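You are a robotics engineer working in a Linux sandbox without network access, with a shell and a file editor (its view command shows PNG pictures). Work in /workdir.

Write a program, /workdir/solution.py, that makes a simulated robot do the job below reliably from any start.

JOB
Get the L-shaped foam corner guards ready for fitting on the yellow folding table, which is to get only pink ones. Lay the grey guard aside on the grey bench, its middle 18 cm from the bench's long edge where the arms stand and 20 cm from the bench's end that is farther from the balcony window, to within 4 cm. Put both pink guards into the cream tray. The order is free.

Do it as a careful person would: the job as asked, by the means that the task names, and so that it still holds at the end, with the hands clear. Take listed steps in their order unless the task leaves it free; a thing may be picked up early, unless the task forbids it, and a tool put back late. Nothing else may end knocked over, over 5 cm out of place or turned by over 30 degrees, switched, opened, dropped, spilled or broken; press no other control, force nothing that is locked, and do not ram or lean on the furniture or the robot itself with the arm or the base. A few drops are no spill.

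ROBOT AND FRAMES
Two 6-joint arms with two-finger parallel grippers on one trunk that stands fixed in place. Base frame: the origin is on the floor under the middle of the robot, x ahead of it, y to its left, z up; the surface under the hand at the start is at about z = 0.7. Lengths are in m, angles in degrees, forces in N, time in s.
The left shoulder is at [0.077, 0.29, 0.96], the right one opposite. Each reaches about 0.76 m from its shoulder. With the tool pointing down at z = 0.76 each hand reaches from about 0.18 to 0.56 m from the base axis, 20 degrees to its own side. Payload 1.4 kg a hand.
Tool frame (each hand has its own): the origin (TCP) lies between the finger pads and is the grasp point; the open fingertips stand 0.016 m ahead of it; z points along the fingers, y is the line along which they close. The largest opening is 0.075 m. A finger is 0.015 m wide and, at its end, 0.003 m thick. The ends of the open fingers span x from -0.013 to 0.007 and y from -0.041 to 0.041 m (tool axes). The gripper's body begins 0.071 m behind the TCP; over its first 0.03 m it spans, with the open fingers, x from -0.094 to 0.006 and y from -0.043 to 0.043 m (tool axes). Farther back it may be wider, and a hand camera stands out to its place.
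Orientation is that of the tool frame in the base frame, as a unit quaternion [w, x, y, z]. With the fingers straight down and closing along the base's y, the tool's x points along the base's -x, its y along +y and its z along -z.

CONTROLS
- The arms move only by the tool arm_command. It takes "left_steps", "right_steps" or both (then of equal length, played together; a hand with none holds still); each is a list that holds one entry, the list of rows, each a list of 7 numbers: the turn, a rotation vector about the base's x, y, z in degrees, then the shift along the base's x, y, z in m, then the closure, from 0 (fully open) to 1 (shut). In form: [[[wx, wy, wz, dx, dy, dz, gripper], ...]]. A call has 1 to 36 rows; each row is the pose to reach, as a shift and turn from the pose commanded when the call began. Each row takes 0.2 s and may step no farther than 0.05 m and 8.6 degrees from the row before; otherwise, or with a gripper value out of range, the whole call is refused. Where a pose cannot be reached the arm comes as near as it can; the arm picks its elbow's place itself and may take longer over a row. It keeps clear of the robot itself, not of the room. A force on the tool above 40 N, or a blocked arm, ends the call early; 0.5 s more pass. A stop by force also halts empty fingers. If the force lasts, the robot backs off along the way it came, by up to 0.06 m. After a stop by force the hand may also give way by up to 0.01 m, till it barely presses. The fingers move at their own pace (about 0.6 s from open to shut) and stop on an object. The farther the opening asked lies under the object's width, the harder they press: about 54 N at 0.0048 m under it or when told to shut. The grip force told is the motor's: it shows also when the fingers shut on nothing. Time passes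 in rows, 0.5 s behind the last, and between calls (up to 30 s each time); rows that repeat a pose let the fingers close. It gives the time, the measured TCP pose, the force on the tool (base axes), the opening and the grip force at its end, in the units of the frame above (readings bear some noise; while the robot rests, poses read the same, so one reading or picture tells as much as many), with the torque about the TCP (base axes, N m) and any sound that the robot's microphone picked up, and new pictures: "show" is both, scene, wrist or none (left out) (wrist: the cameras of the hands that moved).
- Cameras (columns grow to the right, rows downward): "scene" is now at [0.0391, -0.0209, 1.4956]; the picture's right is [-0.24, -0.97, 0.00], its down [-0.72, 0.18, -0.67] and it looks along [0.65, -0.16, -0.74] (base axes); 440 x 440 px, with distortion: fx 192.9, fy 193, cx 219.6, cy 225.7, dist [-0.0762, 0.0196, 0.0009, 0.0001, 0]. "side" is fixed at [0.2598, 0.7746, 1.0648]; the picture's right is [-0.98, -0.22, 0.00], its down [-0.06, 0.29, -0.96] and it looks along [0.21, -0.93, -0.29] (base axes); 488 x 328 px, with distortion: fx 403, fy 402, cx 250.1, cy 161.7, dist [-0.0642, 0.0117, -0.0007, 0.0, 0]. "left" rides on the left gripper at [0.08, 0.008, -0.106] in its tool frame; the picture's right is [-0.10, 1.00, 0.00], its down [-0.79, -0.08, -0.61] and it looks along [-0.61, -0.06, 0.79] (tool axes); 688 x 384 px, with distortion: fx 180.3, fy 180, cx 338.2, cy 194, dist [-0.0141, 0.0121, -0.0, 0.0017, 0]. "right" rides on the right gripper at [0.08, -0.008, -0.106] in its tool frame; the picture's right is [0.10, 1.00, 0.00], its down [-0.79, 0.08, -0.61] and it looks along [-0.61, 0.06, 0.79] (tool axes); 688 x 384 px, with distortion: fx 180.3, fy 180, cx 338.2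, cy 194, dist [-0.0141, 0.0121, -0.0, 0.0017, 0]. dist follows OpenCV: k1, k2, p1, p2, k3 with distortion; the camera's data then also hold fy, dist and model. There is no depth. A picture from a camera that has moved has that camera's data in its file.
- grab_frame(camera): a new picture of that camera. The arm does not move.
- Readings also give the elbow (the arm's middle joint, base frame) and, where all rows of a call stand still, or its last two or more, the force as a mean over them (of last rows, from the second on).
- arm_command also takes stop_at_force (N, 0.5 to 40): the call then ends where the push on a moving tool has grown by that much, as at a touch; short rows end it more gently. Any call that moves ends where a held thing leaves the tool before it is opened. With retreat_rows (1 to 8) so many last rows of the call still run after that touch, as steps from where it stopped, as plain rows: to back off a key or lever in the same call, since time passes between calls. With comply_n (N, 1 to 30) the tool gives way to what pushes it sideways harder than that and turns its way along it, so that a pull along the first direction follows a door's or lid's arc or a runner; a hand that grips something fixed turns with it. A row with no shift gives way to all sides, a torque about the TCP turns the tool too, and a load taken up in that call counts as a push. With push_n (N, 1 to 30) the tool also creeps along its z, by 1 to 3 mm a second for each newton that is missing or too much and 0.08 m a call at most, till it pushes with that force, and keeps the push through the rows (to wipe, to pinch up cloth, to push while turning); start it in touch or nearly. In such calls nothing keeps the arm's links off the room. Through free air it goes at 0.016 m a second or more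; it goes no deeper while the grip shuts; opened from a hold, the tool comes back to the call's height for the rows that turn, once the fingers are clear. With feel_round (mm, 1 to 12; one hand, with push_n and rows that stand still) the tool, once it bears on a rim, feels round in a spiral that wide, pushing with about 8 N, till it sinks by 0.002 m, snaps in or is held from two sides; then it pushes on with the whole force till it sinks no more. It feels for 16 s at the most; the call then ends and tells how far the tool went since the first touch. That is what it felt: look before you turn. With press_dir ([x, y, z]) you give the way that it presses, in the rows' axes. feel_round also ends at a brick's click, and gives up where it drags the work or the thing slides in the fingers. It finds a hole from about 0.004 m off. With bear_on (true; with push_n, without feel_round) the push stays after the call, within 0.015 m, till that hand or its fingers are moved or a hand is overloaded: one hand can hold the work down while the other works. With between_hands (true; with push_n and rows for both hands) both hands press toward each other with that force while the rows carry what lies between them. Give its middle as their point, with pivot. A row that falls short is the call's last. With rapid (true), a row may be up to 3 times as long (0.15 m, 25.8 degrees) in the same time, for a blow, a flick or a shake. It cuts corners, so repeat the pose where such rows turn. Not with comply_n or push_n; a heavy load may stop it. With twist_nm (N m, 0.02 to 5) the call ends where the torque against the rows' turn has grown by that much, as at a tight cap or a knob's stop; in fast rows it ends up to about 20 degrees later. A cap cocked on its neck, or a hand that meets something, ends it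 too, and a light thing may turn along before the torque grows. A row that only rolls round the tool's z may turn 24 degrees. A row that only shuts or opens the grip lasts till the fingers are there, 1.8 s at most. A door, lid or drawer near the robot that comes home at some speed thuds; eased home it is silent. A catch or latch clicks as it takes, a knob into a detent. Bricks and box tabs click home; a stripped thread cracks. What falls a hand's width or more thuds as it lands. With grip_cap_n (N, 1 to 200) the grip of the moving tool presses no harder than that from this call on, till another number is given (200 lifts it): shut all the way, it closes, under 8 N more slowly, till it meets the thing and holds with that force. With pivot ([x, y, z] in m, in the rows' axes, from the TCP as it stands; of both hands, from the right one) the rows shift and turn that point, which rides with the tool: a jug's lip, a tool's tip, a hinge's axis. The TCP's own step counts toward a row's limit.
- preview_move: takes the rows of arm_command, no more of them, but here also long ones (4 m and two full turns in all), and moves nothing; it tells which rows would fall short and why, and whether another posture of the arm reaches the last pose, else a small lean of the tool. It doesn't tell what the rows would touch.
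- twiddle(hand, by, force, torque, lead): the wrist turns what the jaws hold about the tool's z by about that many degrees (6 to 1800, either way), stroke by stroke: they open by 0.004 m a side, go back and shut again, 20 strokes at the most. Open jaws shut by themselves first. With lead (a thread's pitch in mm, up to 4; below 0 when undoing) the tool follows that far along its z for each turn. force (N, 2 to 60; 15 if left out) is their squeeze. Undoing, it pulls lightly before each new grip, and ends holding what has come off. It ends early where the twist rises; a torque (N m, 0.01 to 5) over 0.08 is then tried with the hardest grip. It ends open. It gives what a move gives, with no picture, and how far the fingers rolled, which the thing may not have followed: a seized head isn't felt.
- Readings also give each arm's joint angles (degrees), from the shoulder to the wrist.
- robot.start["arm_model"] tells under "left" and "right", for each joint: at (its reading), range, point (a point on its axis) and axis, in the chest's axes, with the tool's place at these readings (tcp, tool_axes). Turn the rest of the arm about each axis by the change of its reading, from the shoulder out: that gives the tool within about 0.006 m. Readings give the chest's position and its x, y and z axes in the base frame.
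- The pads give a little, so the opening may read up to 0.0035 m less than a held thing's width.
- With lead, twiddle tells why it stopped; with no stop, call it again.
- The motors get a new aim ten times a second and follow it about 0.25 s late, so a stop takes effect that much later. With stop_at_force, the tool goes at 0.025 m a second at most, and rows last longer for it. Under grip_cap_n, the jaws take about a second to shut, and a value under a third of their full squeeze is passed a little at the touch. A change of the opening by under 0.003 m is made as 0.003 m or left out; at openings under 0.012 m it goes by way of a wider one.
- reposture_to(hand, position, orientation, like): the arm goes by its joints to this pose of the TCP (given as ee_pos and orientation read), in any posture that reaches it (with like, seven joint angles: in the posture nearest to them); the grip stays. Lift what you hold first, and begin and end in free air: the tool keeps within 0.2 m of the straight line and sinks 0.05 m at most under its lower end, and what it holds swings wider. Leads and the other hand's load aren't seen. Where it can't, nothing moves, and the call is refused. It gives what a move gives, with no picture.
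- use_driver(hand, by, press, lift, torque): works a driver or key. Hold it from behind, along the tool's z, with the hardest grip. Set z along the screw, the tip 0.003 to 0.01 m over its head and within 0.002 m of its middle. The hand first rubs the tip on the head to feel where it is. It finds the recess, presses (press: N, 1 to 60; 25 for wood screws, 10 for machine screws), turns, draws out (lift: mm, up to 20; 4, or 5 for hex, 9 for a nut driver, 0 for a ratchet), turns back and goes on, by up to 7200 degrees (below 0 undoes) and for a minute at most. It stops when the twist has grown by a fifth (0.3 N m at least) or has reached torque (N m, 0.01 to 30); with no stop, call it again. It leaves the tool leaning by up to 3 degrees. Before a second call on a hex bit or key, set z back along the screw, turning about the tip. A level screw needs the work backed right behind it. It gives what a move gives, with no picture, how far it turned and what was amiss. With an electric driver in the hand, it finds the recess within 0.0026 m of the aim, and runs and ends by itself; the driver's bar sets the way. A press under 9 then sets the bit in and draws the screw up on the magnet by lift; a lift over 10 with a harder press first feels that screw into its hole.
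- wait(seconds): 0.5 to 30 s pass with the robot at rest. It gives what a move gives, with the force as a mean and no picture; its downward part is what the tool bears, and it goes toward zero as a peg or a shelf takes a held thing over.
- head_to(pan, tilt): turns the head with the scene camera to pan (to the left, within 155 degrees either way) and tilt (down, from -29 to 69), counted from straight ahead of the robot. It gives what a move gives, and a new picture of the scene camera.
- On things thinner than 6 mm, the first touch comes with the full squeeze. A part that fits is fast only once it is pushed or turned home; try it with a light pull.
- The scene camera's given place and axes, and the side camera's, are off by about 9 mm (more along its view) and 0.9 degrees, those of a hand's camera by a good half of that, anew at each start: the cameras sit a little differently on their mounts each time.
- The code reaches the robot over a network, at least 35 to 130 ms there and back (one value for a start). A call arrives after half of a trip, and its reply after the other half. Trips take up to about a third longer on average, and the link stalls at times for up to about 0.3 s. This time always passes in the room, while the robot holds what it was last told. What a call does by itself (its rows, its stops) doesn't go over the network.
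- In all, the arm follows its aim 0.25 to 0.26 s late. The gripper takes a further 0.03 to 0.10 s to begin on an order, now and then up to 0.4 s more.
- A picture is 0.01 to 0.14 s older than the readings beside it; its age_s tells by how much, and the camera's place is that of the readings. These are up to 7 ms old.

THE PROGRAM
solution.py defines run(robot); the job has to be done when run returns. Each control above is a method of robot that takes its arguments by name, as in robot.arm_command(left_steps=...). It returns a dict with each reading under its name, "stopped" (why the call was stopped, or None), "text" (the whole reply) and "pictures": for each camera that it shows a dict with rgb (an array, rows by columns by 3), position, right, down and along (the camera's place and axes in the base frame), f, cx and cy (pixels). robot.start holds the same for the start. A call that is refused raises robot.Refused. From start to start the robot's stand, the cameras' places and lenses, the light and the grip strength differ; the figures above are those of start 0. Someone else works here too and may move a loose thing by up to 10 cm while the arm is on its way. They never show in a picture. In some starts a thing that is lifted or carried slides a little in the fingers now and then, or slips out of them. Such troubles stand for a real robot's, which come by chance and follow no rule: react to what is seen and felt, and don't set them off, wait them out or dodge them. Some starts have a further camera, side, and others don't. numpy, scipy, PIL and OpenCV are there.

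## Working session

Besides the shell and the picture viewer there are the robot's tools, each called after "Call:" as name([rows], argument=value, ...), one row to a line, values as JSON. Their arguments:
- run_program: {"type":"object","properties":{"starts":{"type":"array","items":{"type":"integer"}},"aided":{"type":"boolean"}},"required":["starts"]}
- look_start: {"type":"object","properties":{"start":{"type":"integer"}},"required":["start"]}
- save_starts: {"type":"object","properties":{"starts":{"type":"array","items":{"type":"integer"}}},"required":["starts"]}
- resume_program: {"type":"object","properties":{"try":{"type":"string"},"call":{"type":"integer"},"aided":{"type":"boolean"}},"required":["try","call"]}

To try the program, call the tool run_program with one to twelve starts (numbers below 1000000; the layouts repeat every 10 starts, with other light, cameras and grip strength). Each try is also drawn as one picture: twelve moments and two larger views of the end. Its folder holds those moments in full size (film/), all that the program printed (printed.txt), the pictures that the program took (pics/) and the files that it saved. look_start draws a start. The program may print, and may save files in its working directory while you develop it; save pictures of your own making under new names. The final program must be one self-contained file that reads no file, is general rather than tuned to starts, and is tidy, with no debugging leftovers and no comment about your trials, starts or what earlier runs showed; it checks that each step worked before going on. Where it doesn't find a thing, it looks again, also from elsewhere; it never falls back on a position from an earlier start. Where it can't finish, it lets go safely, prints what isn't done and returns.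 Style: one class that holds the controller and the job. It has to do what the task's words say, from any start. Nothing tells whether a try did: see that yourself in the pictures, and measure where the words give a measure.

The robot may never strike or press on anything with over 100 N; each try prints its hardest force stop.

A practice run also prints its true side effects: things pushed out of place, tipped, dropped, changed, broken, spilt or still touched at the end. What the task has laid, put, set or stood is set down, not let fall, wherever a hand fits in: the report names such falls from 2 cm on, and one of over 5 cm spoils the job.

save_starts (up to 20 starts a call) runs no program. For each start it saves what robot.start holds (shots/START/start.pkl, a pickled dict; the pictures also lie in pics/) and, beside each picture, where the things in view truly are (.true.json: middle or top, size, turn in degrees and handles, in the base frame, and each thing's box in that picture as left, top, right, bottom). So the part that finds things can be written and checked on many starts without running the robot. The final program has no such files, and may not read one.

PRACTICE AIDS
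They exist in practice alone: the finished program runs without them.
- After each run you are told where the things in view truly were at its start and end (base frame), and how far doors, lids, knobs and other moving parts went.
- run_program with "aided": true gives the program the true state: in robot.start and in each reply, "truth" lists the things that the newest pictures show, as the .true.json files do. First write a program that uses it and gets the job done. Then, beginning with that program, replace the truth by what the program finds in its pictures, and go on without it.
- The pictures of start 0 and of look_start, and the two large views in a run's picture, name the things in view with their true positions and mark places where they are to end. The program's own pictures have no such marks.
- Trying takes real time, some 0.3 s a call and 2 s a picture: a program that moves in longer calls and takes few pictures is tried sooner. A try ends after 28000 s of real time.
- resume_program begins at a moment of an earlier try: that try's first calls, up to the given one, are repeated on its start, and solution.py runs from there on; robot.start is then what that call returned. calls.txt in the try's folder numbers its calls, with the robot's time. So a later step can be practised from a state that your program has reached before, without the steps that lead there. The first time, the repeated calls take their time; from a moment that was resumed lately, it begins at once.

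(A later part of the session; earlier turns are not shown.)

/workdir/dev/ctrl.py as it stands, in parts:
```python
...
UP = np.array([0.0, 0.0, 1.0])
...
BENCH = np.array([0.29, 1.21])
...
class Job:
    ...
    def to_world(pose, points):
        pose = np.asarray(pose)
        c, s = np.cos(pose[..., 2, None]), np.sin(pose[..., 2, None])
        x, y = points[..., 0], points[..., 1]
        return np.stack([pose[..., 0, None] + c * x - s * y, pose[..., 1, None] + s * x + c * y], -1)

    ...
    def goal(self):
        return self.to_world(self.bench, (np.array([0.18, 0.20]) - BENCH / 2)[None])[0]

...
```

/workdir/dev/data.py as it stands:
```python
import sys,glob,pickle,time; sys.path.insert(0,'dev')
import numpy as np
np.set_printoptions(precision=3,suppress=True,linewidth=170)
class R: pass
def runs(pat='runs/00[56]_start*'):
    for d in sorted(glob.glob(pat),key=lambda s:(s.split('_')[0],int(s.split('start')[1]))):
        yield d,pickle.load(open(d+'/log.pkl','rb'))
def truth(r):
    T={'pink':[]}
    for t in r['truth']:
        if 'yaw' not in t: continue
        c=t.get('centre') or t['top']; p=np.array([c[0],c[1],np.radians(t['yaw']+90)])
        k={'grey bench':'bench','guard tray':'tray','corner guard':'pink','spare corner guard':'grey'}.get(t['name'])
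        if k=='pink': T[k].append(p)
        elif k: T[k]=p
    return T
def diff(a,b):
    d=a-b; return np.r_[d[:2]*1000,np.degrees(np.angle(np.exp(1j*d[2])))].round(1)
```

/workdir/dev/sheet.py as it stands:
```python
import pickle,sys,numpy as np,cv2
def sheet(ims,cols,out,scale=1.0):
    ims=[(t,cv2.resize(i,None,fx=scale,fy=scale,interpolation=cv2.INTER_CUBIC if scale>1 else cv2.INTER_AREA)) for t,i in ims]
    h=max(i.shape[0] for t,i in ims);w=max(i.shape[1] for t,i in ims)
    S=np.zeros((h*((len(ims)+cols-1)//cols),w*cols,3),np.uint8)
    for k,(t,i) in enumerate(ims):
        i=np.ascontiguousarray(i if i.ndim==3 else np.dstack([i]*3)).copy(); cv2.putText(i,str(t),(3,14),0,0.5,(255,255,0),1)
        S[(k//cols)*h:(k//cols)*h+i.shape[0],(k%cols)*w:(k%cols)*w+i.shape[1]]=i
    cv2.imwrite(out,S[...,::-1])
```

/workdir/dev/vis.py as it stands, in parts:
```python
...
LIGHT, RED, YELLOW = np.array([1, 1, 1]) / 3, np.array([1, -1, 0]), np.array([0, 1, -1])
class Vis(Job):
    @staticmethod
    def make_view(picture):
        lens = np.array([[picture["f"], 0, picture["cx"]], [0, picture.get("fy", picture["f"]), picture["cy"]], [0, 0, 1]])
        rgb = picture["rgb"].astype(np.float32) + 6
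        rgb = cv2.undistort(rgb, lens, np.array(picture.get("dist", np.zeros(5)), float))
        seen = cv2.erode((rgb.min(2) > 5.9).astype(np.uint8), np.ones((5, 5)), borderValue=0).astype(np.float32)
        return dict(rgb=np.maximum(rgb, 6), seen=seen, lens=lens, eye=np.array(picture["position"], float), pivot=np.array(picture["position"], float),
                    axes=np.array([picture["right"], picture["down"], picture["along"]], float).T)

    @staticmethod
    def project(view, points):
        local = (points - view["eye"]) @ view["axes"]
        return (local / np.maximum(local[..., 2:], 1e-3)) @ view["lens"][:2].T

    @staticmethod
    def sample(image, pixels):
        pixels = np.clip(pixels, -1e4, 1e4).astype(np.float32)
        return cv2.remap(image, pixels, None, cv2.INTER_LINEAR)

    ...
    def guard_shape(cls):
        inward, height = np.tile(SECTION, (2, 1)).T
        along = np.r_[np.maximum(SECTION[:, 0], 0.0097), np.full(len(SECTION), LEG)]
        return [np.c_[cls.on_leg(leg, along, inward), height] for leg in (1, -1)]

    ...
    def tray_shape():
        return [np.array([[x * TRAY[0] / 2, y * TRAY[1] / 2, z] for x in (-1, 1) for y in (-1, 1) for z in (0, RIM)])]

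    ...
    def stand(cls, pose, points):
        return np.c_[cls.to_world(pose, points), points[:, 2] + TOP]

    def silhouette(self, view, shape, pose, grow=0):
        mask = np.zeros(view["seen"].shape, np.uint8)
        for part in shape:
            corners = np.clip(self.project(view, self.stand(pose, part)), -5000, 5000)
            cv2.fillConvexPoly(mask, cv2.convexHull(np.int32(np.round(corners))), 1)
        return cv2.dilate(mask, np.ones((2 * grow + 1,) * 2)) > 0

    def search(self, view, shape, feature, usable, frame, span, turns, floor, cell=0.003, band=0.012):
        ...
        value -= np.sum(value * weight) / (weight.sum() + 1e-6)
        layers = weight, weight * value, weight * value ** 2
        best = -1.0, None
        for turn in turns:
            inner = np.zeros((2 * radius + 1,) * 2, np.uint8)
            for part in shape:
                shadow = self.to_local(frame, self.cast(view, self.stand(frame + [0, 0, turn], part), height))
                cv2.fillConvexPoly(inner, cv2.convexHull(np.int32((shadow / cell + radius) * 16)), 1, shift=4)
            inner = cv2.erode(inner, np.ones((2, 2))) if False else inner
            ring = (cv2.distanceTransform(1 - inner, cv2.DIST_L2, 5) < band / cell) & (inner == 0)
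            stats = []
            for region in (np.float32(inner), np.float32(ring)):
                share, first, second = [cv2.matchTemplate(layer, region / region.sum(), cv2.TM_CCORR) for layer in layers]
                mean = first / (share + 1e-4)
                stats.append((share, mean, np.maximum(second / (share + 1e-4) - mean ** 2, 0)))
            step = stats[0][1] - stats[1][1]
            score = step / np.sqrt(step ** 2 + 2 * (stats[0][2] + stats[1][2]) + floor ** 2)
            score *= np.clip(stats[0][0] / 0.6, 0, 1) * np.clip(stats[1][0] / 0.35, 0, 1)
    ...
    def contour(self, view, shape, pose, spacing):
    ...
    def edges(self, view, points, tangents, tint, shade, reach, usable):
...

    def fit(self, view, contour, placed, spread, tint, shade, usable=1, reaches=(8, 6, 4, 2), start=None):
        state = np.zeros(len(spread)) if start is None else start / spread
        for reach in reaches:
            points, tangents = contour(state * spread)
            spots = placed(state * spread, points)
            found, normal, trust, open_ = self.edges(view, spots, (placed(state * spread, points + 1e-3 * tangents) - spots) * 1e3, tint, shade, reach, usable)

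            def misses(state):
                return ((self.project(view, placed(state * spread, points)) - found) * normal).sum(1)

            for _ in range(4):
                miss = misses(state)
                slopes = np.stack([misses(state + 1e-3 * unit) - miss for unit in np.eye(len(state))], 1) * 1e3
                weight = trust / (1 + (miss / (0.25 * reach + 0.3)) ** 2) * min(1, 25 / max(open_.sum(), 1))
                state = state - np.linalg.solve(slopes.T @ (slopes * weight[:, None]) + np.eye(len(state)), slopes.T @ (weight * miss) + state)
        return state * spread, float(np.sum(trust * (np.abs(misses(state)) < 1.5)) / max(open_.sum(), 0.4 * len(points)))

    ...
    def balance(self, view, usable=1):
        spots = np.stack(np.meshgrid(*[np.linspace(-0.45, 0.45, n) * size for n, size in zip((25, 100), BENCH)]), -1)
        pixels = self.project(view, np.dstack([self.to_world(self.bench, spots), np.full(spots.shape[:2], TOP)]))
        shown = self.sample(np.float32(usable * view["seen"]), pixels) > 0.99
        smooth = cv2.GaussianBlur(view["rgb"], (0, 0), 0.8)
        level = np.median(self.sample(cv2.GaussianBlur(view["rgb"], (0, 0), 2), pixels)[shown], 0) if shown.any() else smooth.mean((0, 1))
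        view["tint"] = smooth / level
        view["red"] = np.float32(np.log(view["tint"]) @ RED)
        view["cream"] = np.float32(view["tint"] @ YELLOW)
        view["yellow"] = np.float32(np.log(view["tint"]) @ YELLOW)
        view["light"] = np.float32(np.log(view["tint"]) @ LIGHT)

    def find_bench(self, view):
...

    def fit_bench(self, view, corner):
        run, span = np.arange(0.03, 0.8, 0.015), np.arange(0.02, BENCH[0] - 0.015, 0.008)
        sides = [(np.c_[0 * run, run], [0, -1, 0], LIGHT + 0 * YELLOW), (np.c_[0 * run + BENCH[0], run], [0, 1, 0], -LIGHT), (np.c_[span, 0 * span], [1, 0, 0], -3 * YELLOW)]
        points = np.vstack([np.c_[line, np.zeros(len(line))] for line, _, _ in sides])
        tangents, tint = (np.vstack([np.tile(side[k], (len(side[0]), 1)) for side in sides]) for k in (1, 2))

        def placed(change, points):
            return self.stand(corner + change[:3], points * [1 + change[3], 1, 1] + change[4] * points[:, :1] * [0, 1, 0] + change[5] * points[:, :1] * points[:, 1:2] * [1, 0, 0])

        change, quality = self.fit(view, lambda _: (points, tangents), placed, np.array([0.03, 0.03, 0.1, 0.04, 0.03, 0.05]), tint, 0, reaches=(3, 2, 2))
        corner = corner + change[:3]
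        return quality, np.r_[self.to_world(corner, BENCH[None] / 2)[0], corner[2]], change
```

```bash
cd /workdir && python3 - <<'E'
s=open('dev/vis.py').read()
a=s.index('    def fit(self, view, contour'); b=s.index('    @staticmethod\n    def tone')
s=s[:a]+'''    def fit(self, view, pose, contour, slack, usable=1, reaches=(8, 6, 4, 2)):
        """Fit a pose, and the camera's height and tilt within slack, to the edges in the picture."""
        spread = np.array([0.03, 0.03, 0.3, slack[0], slack[1], slack[1]])

        def placed(state, points):
            change = state * spread
            spots = self.stand(pose + change[:3], points) + change[3] * UP
            return view["pivot"] + Rotation.from_rotvec([*change[4:], 0]).apply(spots - view["pivot"])

        def misses(state):
            return ((self.project(view, placed(state, points)) - found) * normal).sum(1)

        state = np.zeros(6)
        for reach in reaches:
            points, tangents, tint, shade = contour(pose + (state * spread)[:3])
            spots = placed(state, points)
            found, normal, trust, shown = self.edges(view, spots, (placed(state, points + 1e-3 * tangents) - spots) * 1e3, tint, shade, reach, usable)
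            for _ in range(4):
                miss = misses(state)
                slopes = np.stack([misses(state + 1e-3 * unit) - miss for unit in np.eye(6)], 1) * 1e3
                weight = trust / (1 + (miss / (0.25 * reach + 0.3)) ** 2) * min(1, 25 / max(shown.sum(), 1))
                state = state - np.linalg.solve(slopes.T @ (slopes * weight[:, None]) + np.eye(6), slopes.T @ (weight * miss) + state)
        change = state * spread
        back = Rotation.from_rotvec([*change[4:], 0]).inv().as_matrix()
        level = dict(view, eye=view["pivot"] + back @ (view["eye"] - view["pivot"]) - change[3] * UP, axes=back @ view["axes"],
                     pivot=view["pivot"] - change[3] * UP, change=change[3:])
        return float(np.sum(trust * (np.abs(misses(state)) < 1.5)) / max(shown.sum(), 0.4 * len(points))), pose + change[:3], level

    def refine(self, view, shape, pose, tint, shade, usable=1, slack=(0, 0), reaches=(8, 6, 4, 2), spacing=0.003):
        return self.fit(view, pose, lambda pose: (*self.contour(view, shape, pose, spacing), tint, shade), slack, usable, reaches)

'''+s[b:]
a=s.index('    def fit_bench')
s=s[:a]+'''    @staticmethod
    def bench_contour(pose):
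        corners = np.array([[-1, 1, 0], [-1, -1, 0], [1, -1, 0], [1, 1, 0]]) * np.r_[BENCH / 2, 0]
        sides = zip(corners, np.roll(corners, -1, 0), (70, 35, 70, 20), (LIGHT, -3 * YELLOW, -LIGHT, -LIGHT))
        rows = [(start + share * (end - start), (end - start) / np.linalg.norm(end - start), tint)
                for start, end, count, tint in sides for share in np.linspace(0.04, 0.96, count)]
        return *(np.array(column) for column in zip(*rows)), 0

    def fit_bench(self, view, corner):
        return self.fit(view, np.r_[self.to_world(corner, BENCH[None] / 2)[0], corner[2]], self.bench_contour, (0.012, 0.012), reaches=(5, 4, 3, 2, 2))
'''
s=s.replace("            inner = cv2.erode(inner, np.ones((2, 2))) if False else inner\n","")
open('dev/vis.py','w').write(s)
E
cat > dev/t8.py <<'E'
from data import *
from vis import *
from sheet import sheet
ims=[]
for d,L in runs():
    r=R(); r.start=L[0][1]; j=Vis(r)
    S=[r for t,r,a in L if t=='survey']
    for r in (S[0],S[-1]):
        t0=time.time(); T=truth(r); v=j.make_view(r['pictures']['scene'])
        s1,s2,corner=j.find_bench(v); q,bench,v=j.fit_bench(v,corner); ch=v['change']; j.bench=T['bench']; g0=j.goal(); j.bench=bench; g=j.goal()
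        j.balance(v)
        pink=cv2.dilate(np.uint8(v['red']>0.13),np.ones((3,3)))>0
        st,tray=j.search(v,j.tray_shape(),v['cream'].clip(-0.05,0.15),~pink,bench+[0,-0.1,0],[0.1,0.45],np.radians(np.arange(-90,90,6)),0.05,0.005,0.02)
        qt,tray2,*_=j.refine(v,j.tray_shape(),tray,3*YELLOW+0.5*LIGHT,0,~pink,reaches=(3,2,2),spacing=0.01)
        e=diff(tray2,T['tray'])
        print(d[5:],f'{s1:.2f} {s2:.3f} q{q:.2f}',(ch*[1000,57,57]).round(1),'goal err',((g-g0)*1000).round(),f'tray {st:.2f} {qt:.2f}',diff(tray,T['tray']),e,round(time.time()-t0,2))
E
python3 dev/t8.py
```

```text
005_start5 1.57 0.082 q0.90 [-2.6 -0.2  0.2] goal err [-6. -0.] tray 0.73 0.86 [-5.8 -5.1 -0.1] [-5.6 -1.4 -0.1] 0.17
005_start5 1.59 0.079 q0.90 [-11.   -0.2  -0. ] goal err [-7. -4.] tray 0.77 0.94 [-6.2 -4.4 -0.1] [-5.7 -2.7 -0.3] 0.18
006_start1 1.45 0.060 q0.95 [-11.4  -0.3  -0. ] goal err [ 6. -8.] tray 0.74 0.93 [ 5.3 -7.7  0.2] [ 5.1 -4.6  0.2] 0.18
006_start1 1.40 0.051 q0.87 [-10.4  -0.3  -0. ] goal err [ 6. -7.] tray 0.75 0.93 [ 6.2 -8.2  0.2] [ 4.7 -3.5 -0.6] 0.19
006_start2 1.42 0.051 q0.90 [-1.9  0.  -0.1] goal err [-7. 10.] tray 0.78 0.94 [-4.9 10.3 -0.3] [-4.9  9.7 -0.1] 0.19
006_start2 1.35 0.050 q0.93 [-1.5 -0.  -0.1] goal err [-7. 10.] tray 0.82 0.94 [-7.5 10.4 -0.3] [-6.4  9.8 -0.4] 0.18
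006_start3 1.32 0.050 q0.89 [13.6  0.1 -0.7] goal err [-2.  8.] tray 0.78 0.91 [-0.9  2.8 -0.1] [-1.3  7.  -0.1] 0.18
006_start3 1.29 0.049 q0.92 [13.5  0.2 -0.7] goal err [-1.  8.] tray 0.81 0.87 [-1.8  4.  -0.1] [-1.4  6.6  0. ] 0.18
006_start4 1.47 0.073 q0.97 [-2.3 -0.1 -0.1] goal err [ 6. -8.] tray 0.75 0.95 [  7.3 -12.7  -0.3] [ 6.3 -4.9 -0.4] 0.18
006_start4 1.54 0.062 q0.94 [-2.4 -0.1 -0.1] goal err [ 5. -8.] tray 0.77 0.93 [  6.1 -12.6  -0.3] [ 6.4 -4.7 -0.4] 0.17
006_start6 1.52 0.057 q0.93 [-3.9 -0.  -0. ] goal err [ 3. 15.] tray 0.75 0.77 [ 3.8  9.8 -0.1] [ 3.6 12.9 -0.6] 0.18
006_start6 1.53 0.057 q0.92 [-3. -0.  0.] goal err [ 3. 14.] tray 0.80 0.81 [ 5.9  8.8 -0.1] [ 4.8 11.8 -1.4] 0.18
006_start8 1.44 0.065 q0.90 [-5.4 -0.2 -0.3] goal err [12. -3.] tray 0.75 0.97 [11.2 -3.   0.2] [12.1 -1.3  0.1] 0.17
006_start8 1.45 0.067 q0.90 [-5.6 -0.2 -0.3] goal err [13. -3.] tray 0.78 0.94 [12.7 -1.8  1.2] [12.7 -1.   0.2] 0.17
006_start9 1.57 0.069 q0.93 [-10.7  -0.1   0. ] goal err [-5.  7.] tray 0.75 0.84 [-5.8  2.2  0.1] [-5.1  5.7  0.1] 0.17
006_start9 1.59 0.064 q0.94 [-11.1  -0.1  -0. ] goal err [-5.  7.] tray 0.80 0.89 [-6.9  6.4  1.1] [-5.9  5.9  0.5] 0.18
006_start10 1.59 0.053 q0.95 [-0.2 -0.  -0.2] goal err [-8. 11.] tray 0.76 0.72 [-11.4   6.2   0.6] [-10.   11.8   0.4] 0.18
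006_start10 1.58 0.049 q0.92 [ 0.1 -0.  -0.1] goal err [-8. 11.] tray 0.82 0.69 [-10.1   4.9  -0.4] [-8.6 11.3 -1.1] 0.17
006_start11 1.15 0.047 q0.86 [13.4  0.2 -0.7] goal err [12.  3.] tray 0.77 0.91 [10.  -1.6  0.4] [10.7  3.6  0.3] 0.18
006_start11 1.19 0.041 q0.92 [13.3  0.2 -0.7] goal err [13.  3.] tray 0.80 0.87 [7.2 1.  1.4] [11.9  3.5  0.9] 0.17
006_start12 1.45 0.061 q0.92 [-2.7  0.1 -0. ] goal err [ 2. 19.] tray 0.77 0.94 [ 0.1 14.1  0.3] [ 0.7 16.1  0.3] 0.16
006_start12 1.47 0.052 q0.91 [-3.2  0.1 -0. ] goal err [ 2. 19.] tray 0.81 0.92 [-2.  12.7  0.3] [ 0.1 16.   0.1] 0.18
006_start13 1.43 0.049 q0.92 [-6.   0.1  0.3] goal err [17. 28.] tray 0.78 0.95 [14.8 18.1  0.4] [14.7 21.1  0.1] 0.16
006_start13 1.41 0.051 q0.97 [-5.8  0.   0.3] goal err [16. 28.] tray 0.80 0.95 [14.4 18.4  0.4] [14.8 21.5  0.2] 0.15
006_start14 1.38 0.052 q0.92 [-0.6 -0.  -0. ] goal err [-2. -0.] tray 0.77 0.98 [-0.5 -5.2 -0.3] [-1.3 -2.1 -0.6] 0.15
006_start14 1.36 0.054 q0.92 [ 0.1 -0.   0. ] goal err [-1. -1.] tray 0.80 0.94 [-1.  -6.3 -0.3] [-0.3 -2.2 -0.6] 0.16
```

```bash
cd /workdir && cat > dev/t10.py <<'E'
from data import *
from vis import *
from sheet import sheet
ims=[]
TURNS=np.radians(np.arange(0,360,15))
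for d,L in runs():
    r=R(); r.start=L[0][1]; j=Vis(r)
    S=[r for t,r,a in L if t=='survey']
    for r in (S[0],S[1],S[-1]):
        t0=time.time(); T=truth(r); v=j.make_view(r['pictures']['scene'])
        s1,s2,corner=j.find_bench(v); q,bench,v=j.fit_bench(v,corner); j.bench=bench
        j.balance(v)
        pink=cv2.dilate(np.uint8(v['red']>0.13),np.ones((3,3)))>0
        st,tray=j.search(v,j.tray_shape(),v['cream'].clip(-0.05,0.15),~pink,bench+[0,-0.1,0],[0.1,0.45],np.radians(np.arange(-90,90,6)),0.05,0.005,0.02)
        qt,tray,_=j.refine(v,j.tray_shape(),tray,3*YELLOW+0.5*LIGHT,0,~pink,reaches=(3,2,2),spacing=0.01)
        off=np.r_[(tray-T['tray'])[:2],0]
        G=j.guard_shape(); free=np.ones_like(pink); out=''
        for k in range(3):
            s,p=j.search(v,G,v['red'].clip(0,0.25),free,bench,[0.16,0.6],TURNS,0.1)
            if k<2:
                q,p,_=j.refine(v,G,p,1.5*RED,0,free,reaches=(2,2,2))
                free&=~j.silhouette(v,G,p,1)
                e=min((diff(p-off,t) for t in T['pink']),key=lambda e:np.hypot(*e[:2])); out+=f' P{s:.2f} {q:.2f} {e}'
            else: out+=f' none{s:.2f}'
        tm=j.silhouette(v,j.tray_shape(),tray)
        s,p=j.search(v,G,-v['yellow'],tm&~pink,tray,[0.07,0.08],TURNS,0.04)
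        q,p2,_=j.refine(v,G,p,-3*YELLOW,0.3,~pink,reaches=(2,2,2))
        out+=f' | T{s:.2f} {q:.2f}'+(f'{diff(p-off,T["grey"])}{diff(p2-off,T["grey"])}' if r is S[0] else '')
        bm=j.silhouette(v,[np.array([[x*BENCH[0]/2,y*BENCH[1]/2,0] for x in (-0.95,0.95) for y in (-0.99,0.99)])],bench)
        us=bm&~pink&~j.silhouette(v,j.tray_shape(),tray,2)
        s,p=j.search(v,G,v['light'],us,bench,[0.14,0.6],TURNS,0.15)
        q,p2,_=j.refine(v,G,p,LIGHT,0,us,reaches=(2,2,2))
        out+=f' B{s:.2f} {q:.2f}'+(f'{diff(p-off,T["grey"])}{diff(p2-off,T["grey"])}' if r is not S[0] else '')
        print(d[9:],out,round(time.time()-t0,2))
E
python3 dev/t10.py
```

```text
start5  P0.66 0.66 [-0.6 -7.8 -5.3] P0.65 0.59 [ 0.8 -8.2 -8.9] none0.37 | T0.75 0.66[ 5.   2.9 -0.1][ 2.  -0.2 -0.7] B0.47 0.52 0.75
start5  P0.66 0.63 [  1.5  -5.4 -11.2] P0.65 0.81 [-1.4 -6.4 -2.6] none0.33 | T0.31 0.45 B0.67 0.55[ 5.1  3.6 10.8][ 2.3  4.  19.5] 0.74
start5  P0.57 0.49 [-1.8 -3.6 -1.9] P0.53 0.56 [-8.7  4.1  6.5] none0.53 | T0.41 0.39 B0.67 0.51[ 4.7  4.2 10.9][ 2.6  4.3 19.1] 0.75
start1  P0.69 0.70 [-0.9 -0.8 -4.8] P0.69 0.79 [ 1.1 -3.3 -7. ] none0.23 | T0.71 0.63[5.  6.1 0.2][2.9 0.2 5.4] B0.35 0.35 0.73
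start1  P0.70 0.72 [ 0.3 -2.5 -3.6] P0.68 0.72 [ 2.1 -0.2 -3.6] none0.19 | T0.23 0.34 B0.68 0.75[ 5.7 -0.8 13.2][ 2.3 -0.6  3.5] 0.67
start1  P0.68 0.77 [ 0.2 -1.1  1.3] P0.66 0.68 [ 3.  -2.1  1. ] none0.31 | T0.26 0.42 B0.67 0.65[ 6.5  0.3 13.2][ 2.1 -0.1  1.7] 0.82
start2  P0.71 0.67 [ 1.8 -7.6  1.3] P0.69 0.69 [ 2.9 -3.2 -6.6] none0.33 | T0.73 0.81[ 5.   2.9 -0.1][ 3.6 -2.3  0.1] B0.43 0.36 0.82
start2  P0.70 0.68 [ 0.2 -5.4 -1.4] P0.70 0.81 [ 2.8 -4.3 -4.5] none0.29 | T0.28 0.22 B0.68 0.78[2.7 3.  1.7][0.6 0.4 1.1] 0.75
start2  P0.70 0.79 [ 1.4 -0.8 -0.4] P0.66 0.78 [ 2.7 -0.2  4.8] none0.26 | T0.28 0.26 B0.69 0.85[3.1 0.5 1.7][0.9 0.9 2.5] 0.73
start3  P0.72 0.68 [ 1.1  1.7 -0.9] P0.71 0.77 [ 2.7 -2.1 -3.5] none0.26 | T0.74 0.83[ 5.   2.9 -0.1][ 3.5 -0.3  0.7] B0.37 0.20 0.7
start3  P0.72 0.67 [ 2.6  0.8 -0.6] P0.71 0.78 [ 2.5 -2.  -4. ] none0.23 | T0.22 0.19 B0.69 0.91[ 6.6 -2.  14.9][ 1.9 -0.3  2. ] 0.71
start3  P0.70 0.82 [ 2.1 -1.1  1.8] P0.67 0.85 [2.7 0.9 1.9] none0.32 | T0.26 0.39 B0.69 0.85[ 7.  -0.7 14.9][ 2.3 -0.1  1.9] 0.74
start4  P0.73 0.75 [ 3.3 -4.9 -4.2] P0.69 0.58 [ 5.4 -3.5 -6.3] none0.31 | T0.72 0.76[ 8.   2.8 -0.4][ 4.7 -1.2  1.2] B0.44 0.39 0.71
start4  P0.72 0.61 [ 4.7 -4.3 -4.4] P0.70 0.67 [ 4.  -4.2 -3.8] none0.29 | T0.30 0.30 B0.66 0.65[ 4.1  0.8 12.7][ 0.8 -1.2  0.4] 0.78
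start4  P0.66 0.66 [ 2.4 -3.4  3.9] P0.65 0.57 [ 1.8 -0.8  0.7] none0.31 | T0.32 0.51 B0.66 0.62[ 3.9  0.  12.7][4.1 0.8 9.2] 0.75
start6  P0.70 0.62 [ 0.9  3.5 -2.1] P0.69 0.77 [ 2.4 -2.6 -6.2] none0.28 | T0.72 0.71[ 5.1  5.7 -0.6][ 2.9 -0.4 -1.3] B0.40 0.39 0.8
start6  P0.70 0.57 [-0.6  3.2 -4.8] P0.69 0.63 [ 3.2 -3.3 -3.7] none0.27 | T0.30 0.21 B0.68 0.74[ 4.9  1.4 13.9][1.1 0.6 1. ] 0.84
start6  P0.57 0.56 [ 2.2  1.  -0.8] P0.62 0.37 [  3.    2.7 144.5] none0.31 | T0.29 0.33 B0.67 0.72[ 3.5  2.  13.9][0.2 1.3 0.7] 0.83
start8  P0.71 0.59 [-2.9 -2.1 -0.8] P0.70 0.68 [ 0.6 -1.7 -4.9] none0.23 | T0.75 0.68[5.  3.  0.1][ 2.9 -0.2  1.6] B0.41 0.27 0.86
start8  P0.70 0.69 [-3.1 -3.8 -0.7] P0.69 0.53 [-0.8 -2.3  2.4] none0.25 | T0.26 0.20 B0.69 0.80[5.1 1.9 2.2][ 1.1 -1.5  1. ] 0.78
start8  P0.73 0.73 [ 2.9 -4.4  3.9] P0.69 0.53 [ 0.3 -3.3  1.7] none0.27 | T0.28 0.52 B0.69 0.75[5.2 2.2 2.2][ 1.1 -1.3  1.2] 0.78
start9  P0.70 0.65 [-2.5 -5.  -3.3] P0.68 0.64 [ 1.5 -3.7 -6.7] none0.30 | T0.74 0.74[5.  3.1 0.1][ 1.9 -0.8  1.8] B0.48 0.38 0.78
start9  P0.70 0.68 [-0.6 -6.2 -4.3] P0.69 0.70 [ 0.6 -3.4 -5.7] none0.30 | T0.28 0.25 B0.67 0.68[3.3 1.7 7.1][ 1.8 -0.2  0.2] 0.78
start9  P0.69 0.74 [-2.2 -2.4  0.6] P0.67 0.81 [ 4.4 -1.4  7.9] none0.32 | T0.30 0.29 B0.67 0.67[3.6 1.5 7.1][ 2.3 -0.6  0.7] 0.82
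start10  P0.73 0.79 [-4.1 -0.3  1. ] P0.71 0.77 [ 1.3  2.7 -2.4] none0.21 | T0.74 0.92[5.  3.2 0.4][ 2.  -0.1  1.6] B0.47 0.49 0.82
start10  P0.72 0.68 [-4.3 -4.6  3.1] P0.71 0.74 [-4.7 -0.6 -1.2] none0.24 | T0.27 0.48 B0.65 0.59[10.3  3.7  8.6][4.8 0.5 5.4] 0.84
start10  P0.58 0.69 [-0.7 -0.4  0.3] P0.66 0.69 [ 0.6 -0.1  1.6] none0.23 | T0.18 0.39 B0.66 0.53[8.7 4.8 8.6][11.3  6.5 10.3] 0.81
start11  P0.71 0.65 [ 2.4 -1.2 -6.2] P0.69 0.69 [-3.5 -1.9  0.8] none0.25 | T0.74 0.77[8.  6.1 0.3][ 3.4 -0.5  2.9] B0.37 0.23 0.73
start11  P0.71 0.69 [ 1.7 -0.5 -8. ] P0.69 0.72 [ 0.7 -2.5 -4.8] none0.27 | T0.28 0.23 B0.69 0.88[10.1 -1.8 11.4][ 6.  -0.1  3.2] 0.79
start11  P0.66 0.81 [ 3.4 -0.6  1.3] P0.66 0.73 [-0.4 -0.3  0.7] none0.24 | T0.31 0.34 B0.69 0.89[ 8.8 -2.4 11.4][ 4.6 -0.7  3.5] 0.82
start12  P0.74 0.64 [-2.2 -4.6 -1.6] P0.70 0.65 [-0.4 -3.8 -6.3] none0.26 | T0.75 0.76[5.  3.1 0.3][ 2.  -1.2 -0.5] B0.38 0.29 0.81
start12  P0.74 0.70 [-1.2 -5.8 -3. ] P0.70 0.66 [-0.4 -4.5 -5.6] none0.28 | T0.29 0.28 B0.69 0.84[4.  4.4 2.3][1.8 1.1 1.2] 0.74
start12  P0.71 0.71 [-0.8 -2.4  0.6] P0.69 0.74 [ 2.3 -0.6 -2.4] none0.31 | T0.30 0.34 B0.69 0.85[4.7 3.8 2.3][2.7 0.8 1.3] 0.76
start13  P0.74 0.50 [-0.1 -1.   1.6] P0.72 0.64 [-3.6 -5.6  1.7] none0.25 | T0.74 0.68[5.  6.1 0.1][ 3.1 -0.1  1.1] B0.38 0.30 0.76
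start13  P0.73 0.54 [-2.6 -5.5 -0.1] P0.71 0.57 [-3.7 -4.4  0.4] none0.24 | T0.26 0.14 B0.67 0.83[ 9.3  3.2 16.4][3.2 2.4 3.4] 0.68
start13  P0.70 0.75 [ 1.9 -0.2  2.4] P0.68 0.67 [ 0.7 -2.4  5.4] none0.26 | T0.21 0.15 B0.67 0.81[5.5 7.  1.4][2.6 3.1 2.9] 0.67
start14  P0.74 0.71 [ 1.1 -4.7 -4.9] P0.73 0.65 [ 3.  -5.1 -5.1] none0.26 | T0.75 0.66[ 5.   2.7 -0.6][ 3.7 -0.6 -1.4] B0.39 0.39 0.69
start14  P0.73 0.68 [-2.  -2.1  0.2] P0.72 0.76 [ 3.  -4.9 -4.6] none0.26 | T0.22 0.43 B0.67 0.85[ 5.4  1.9 13.8][1.1 0.6 2.7] 0.72
start14  P0.71 0.67 [-0.7 -2.4  1.3] P0.68 0.77 [ 2.7 -2.2  3. ] none0.27 | T0.32 0.38 B0.67 0.83[ 4.8 -1.2 13.7][0.5 0.2 2.5] 0.71
```

```bash
cd /workdir && python3 - <<'E'
s=open('dev/vis.py').read()
s=s.replace('''view["red"] = np.float32(np.log(view["tint"]) @ RED)''','''view["red"] = np.float32(np.minimum(np.log(view["tint"]) @ RED, 0.7 * view["tint"] @ RED))''')
open('dev/vis.py','w').write(s)
E
cat >> dev/data.py <<'E'
import cv2
def transfers(L):
    cur=None; T=None
    for tag,r,aim in L:
        if tag=='survey': T=truth(r)
        if tag=='high':
            if cur: yield cur
            hand=[h for h in ('left','right') if h in r['pictures']][0]
            cur=dict(hand=hand,T=T)
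        if cur is not None and tag not in cur: cur[tag]=r; cur[tag+'_aim']=aim
    if cur: yield cur
def draw(j,v,shape,pose,img=None,col=(0,255,0),spacing=0.003):
    if img is None: img=np.uint8((v['rgb']*1.4).clip(0,255)).copy()
    pts,_=j.contour(v,shape,pose,spacing)
    for p in j.project(v,j.stand(pose,pts)):
        if np.abs(p).max()<5000: cv2.circle(img,tuple(np.int32(p.round())),0,col,-1)
    return img
E
cat > dev/t11.py <<'E'
from data import *
from vis import *
from sheet import sheet
ims=[]
for d,L in runs():
    if d[9:] not in ('start5','start11'): continue
    for c in transfers(L):
        for tag in ('high','hover','near','lift','over'):
            if tag in c: ims.append((d[9:]+tag,np.uint8((c[tag]['pictures'][c['hand']]['rgb']*1.3).clip(0,255))))
sheet(ims[:35],5,'view/s.png',0.55)
E
python3 dev/t11.py
```

```text
(no output)
```

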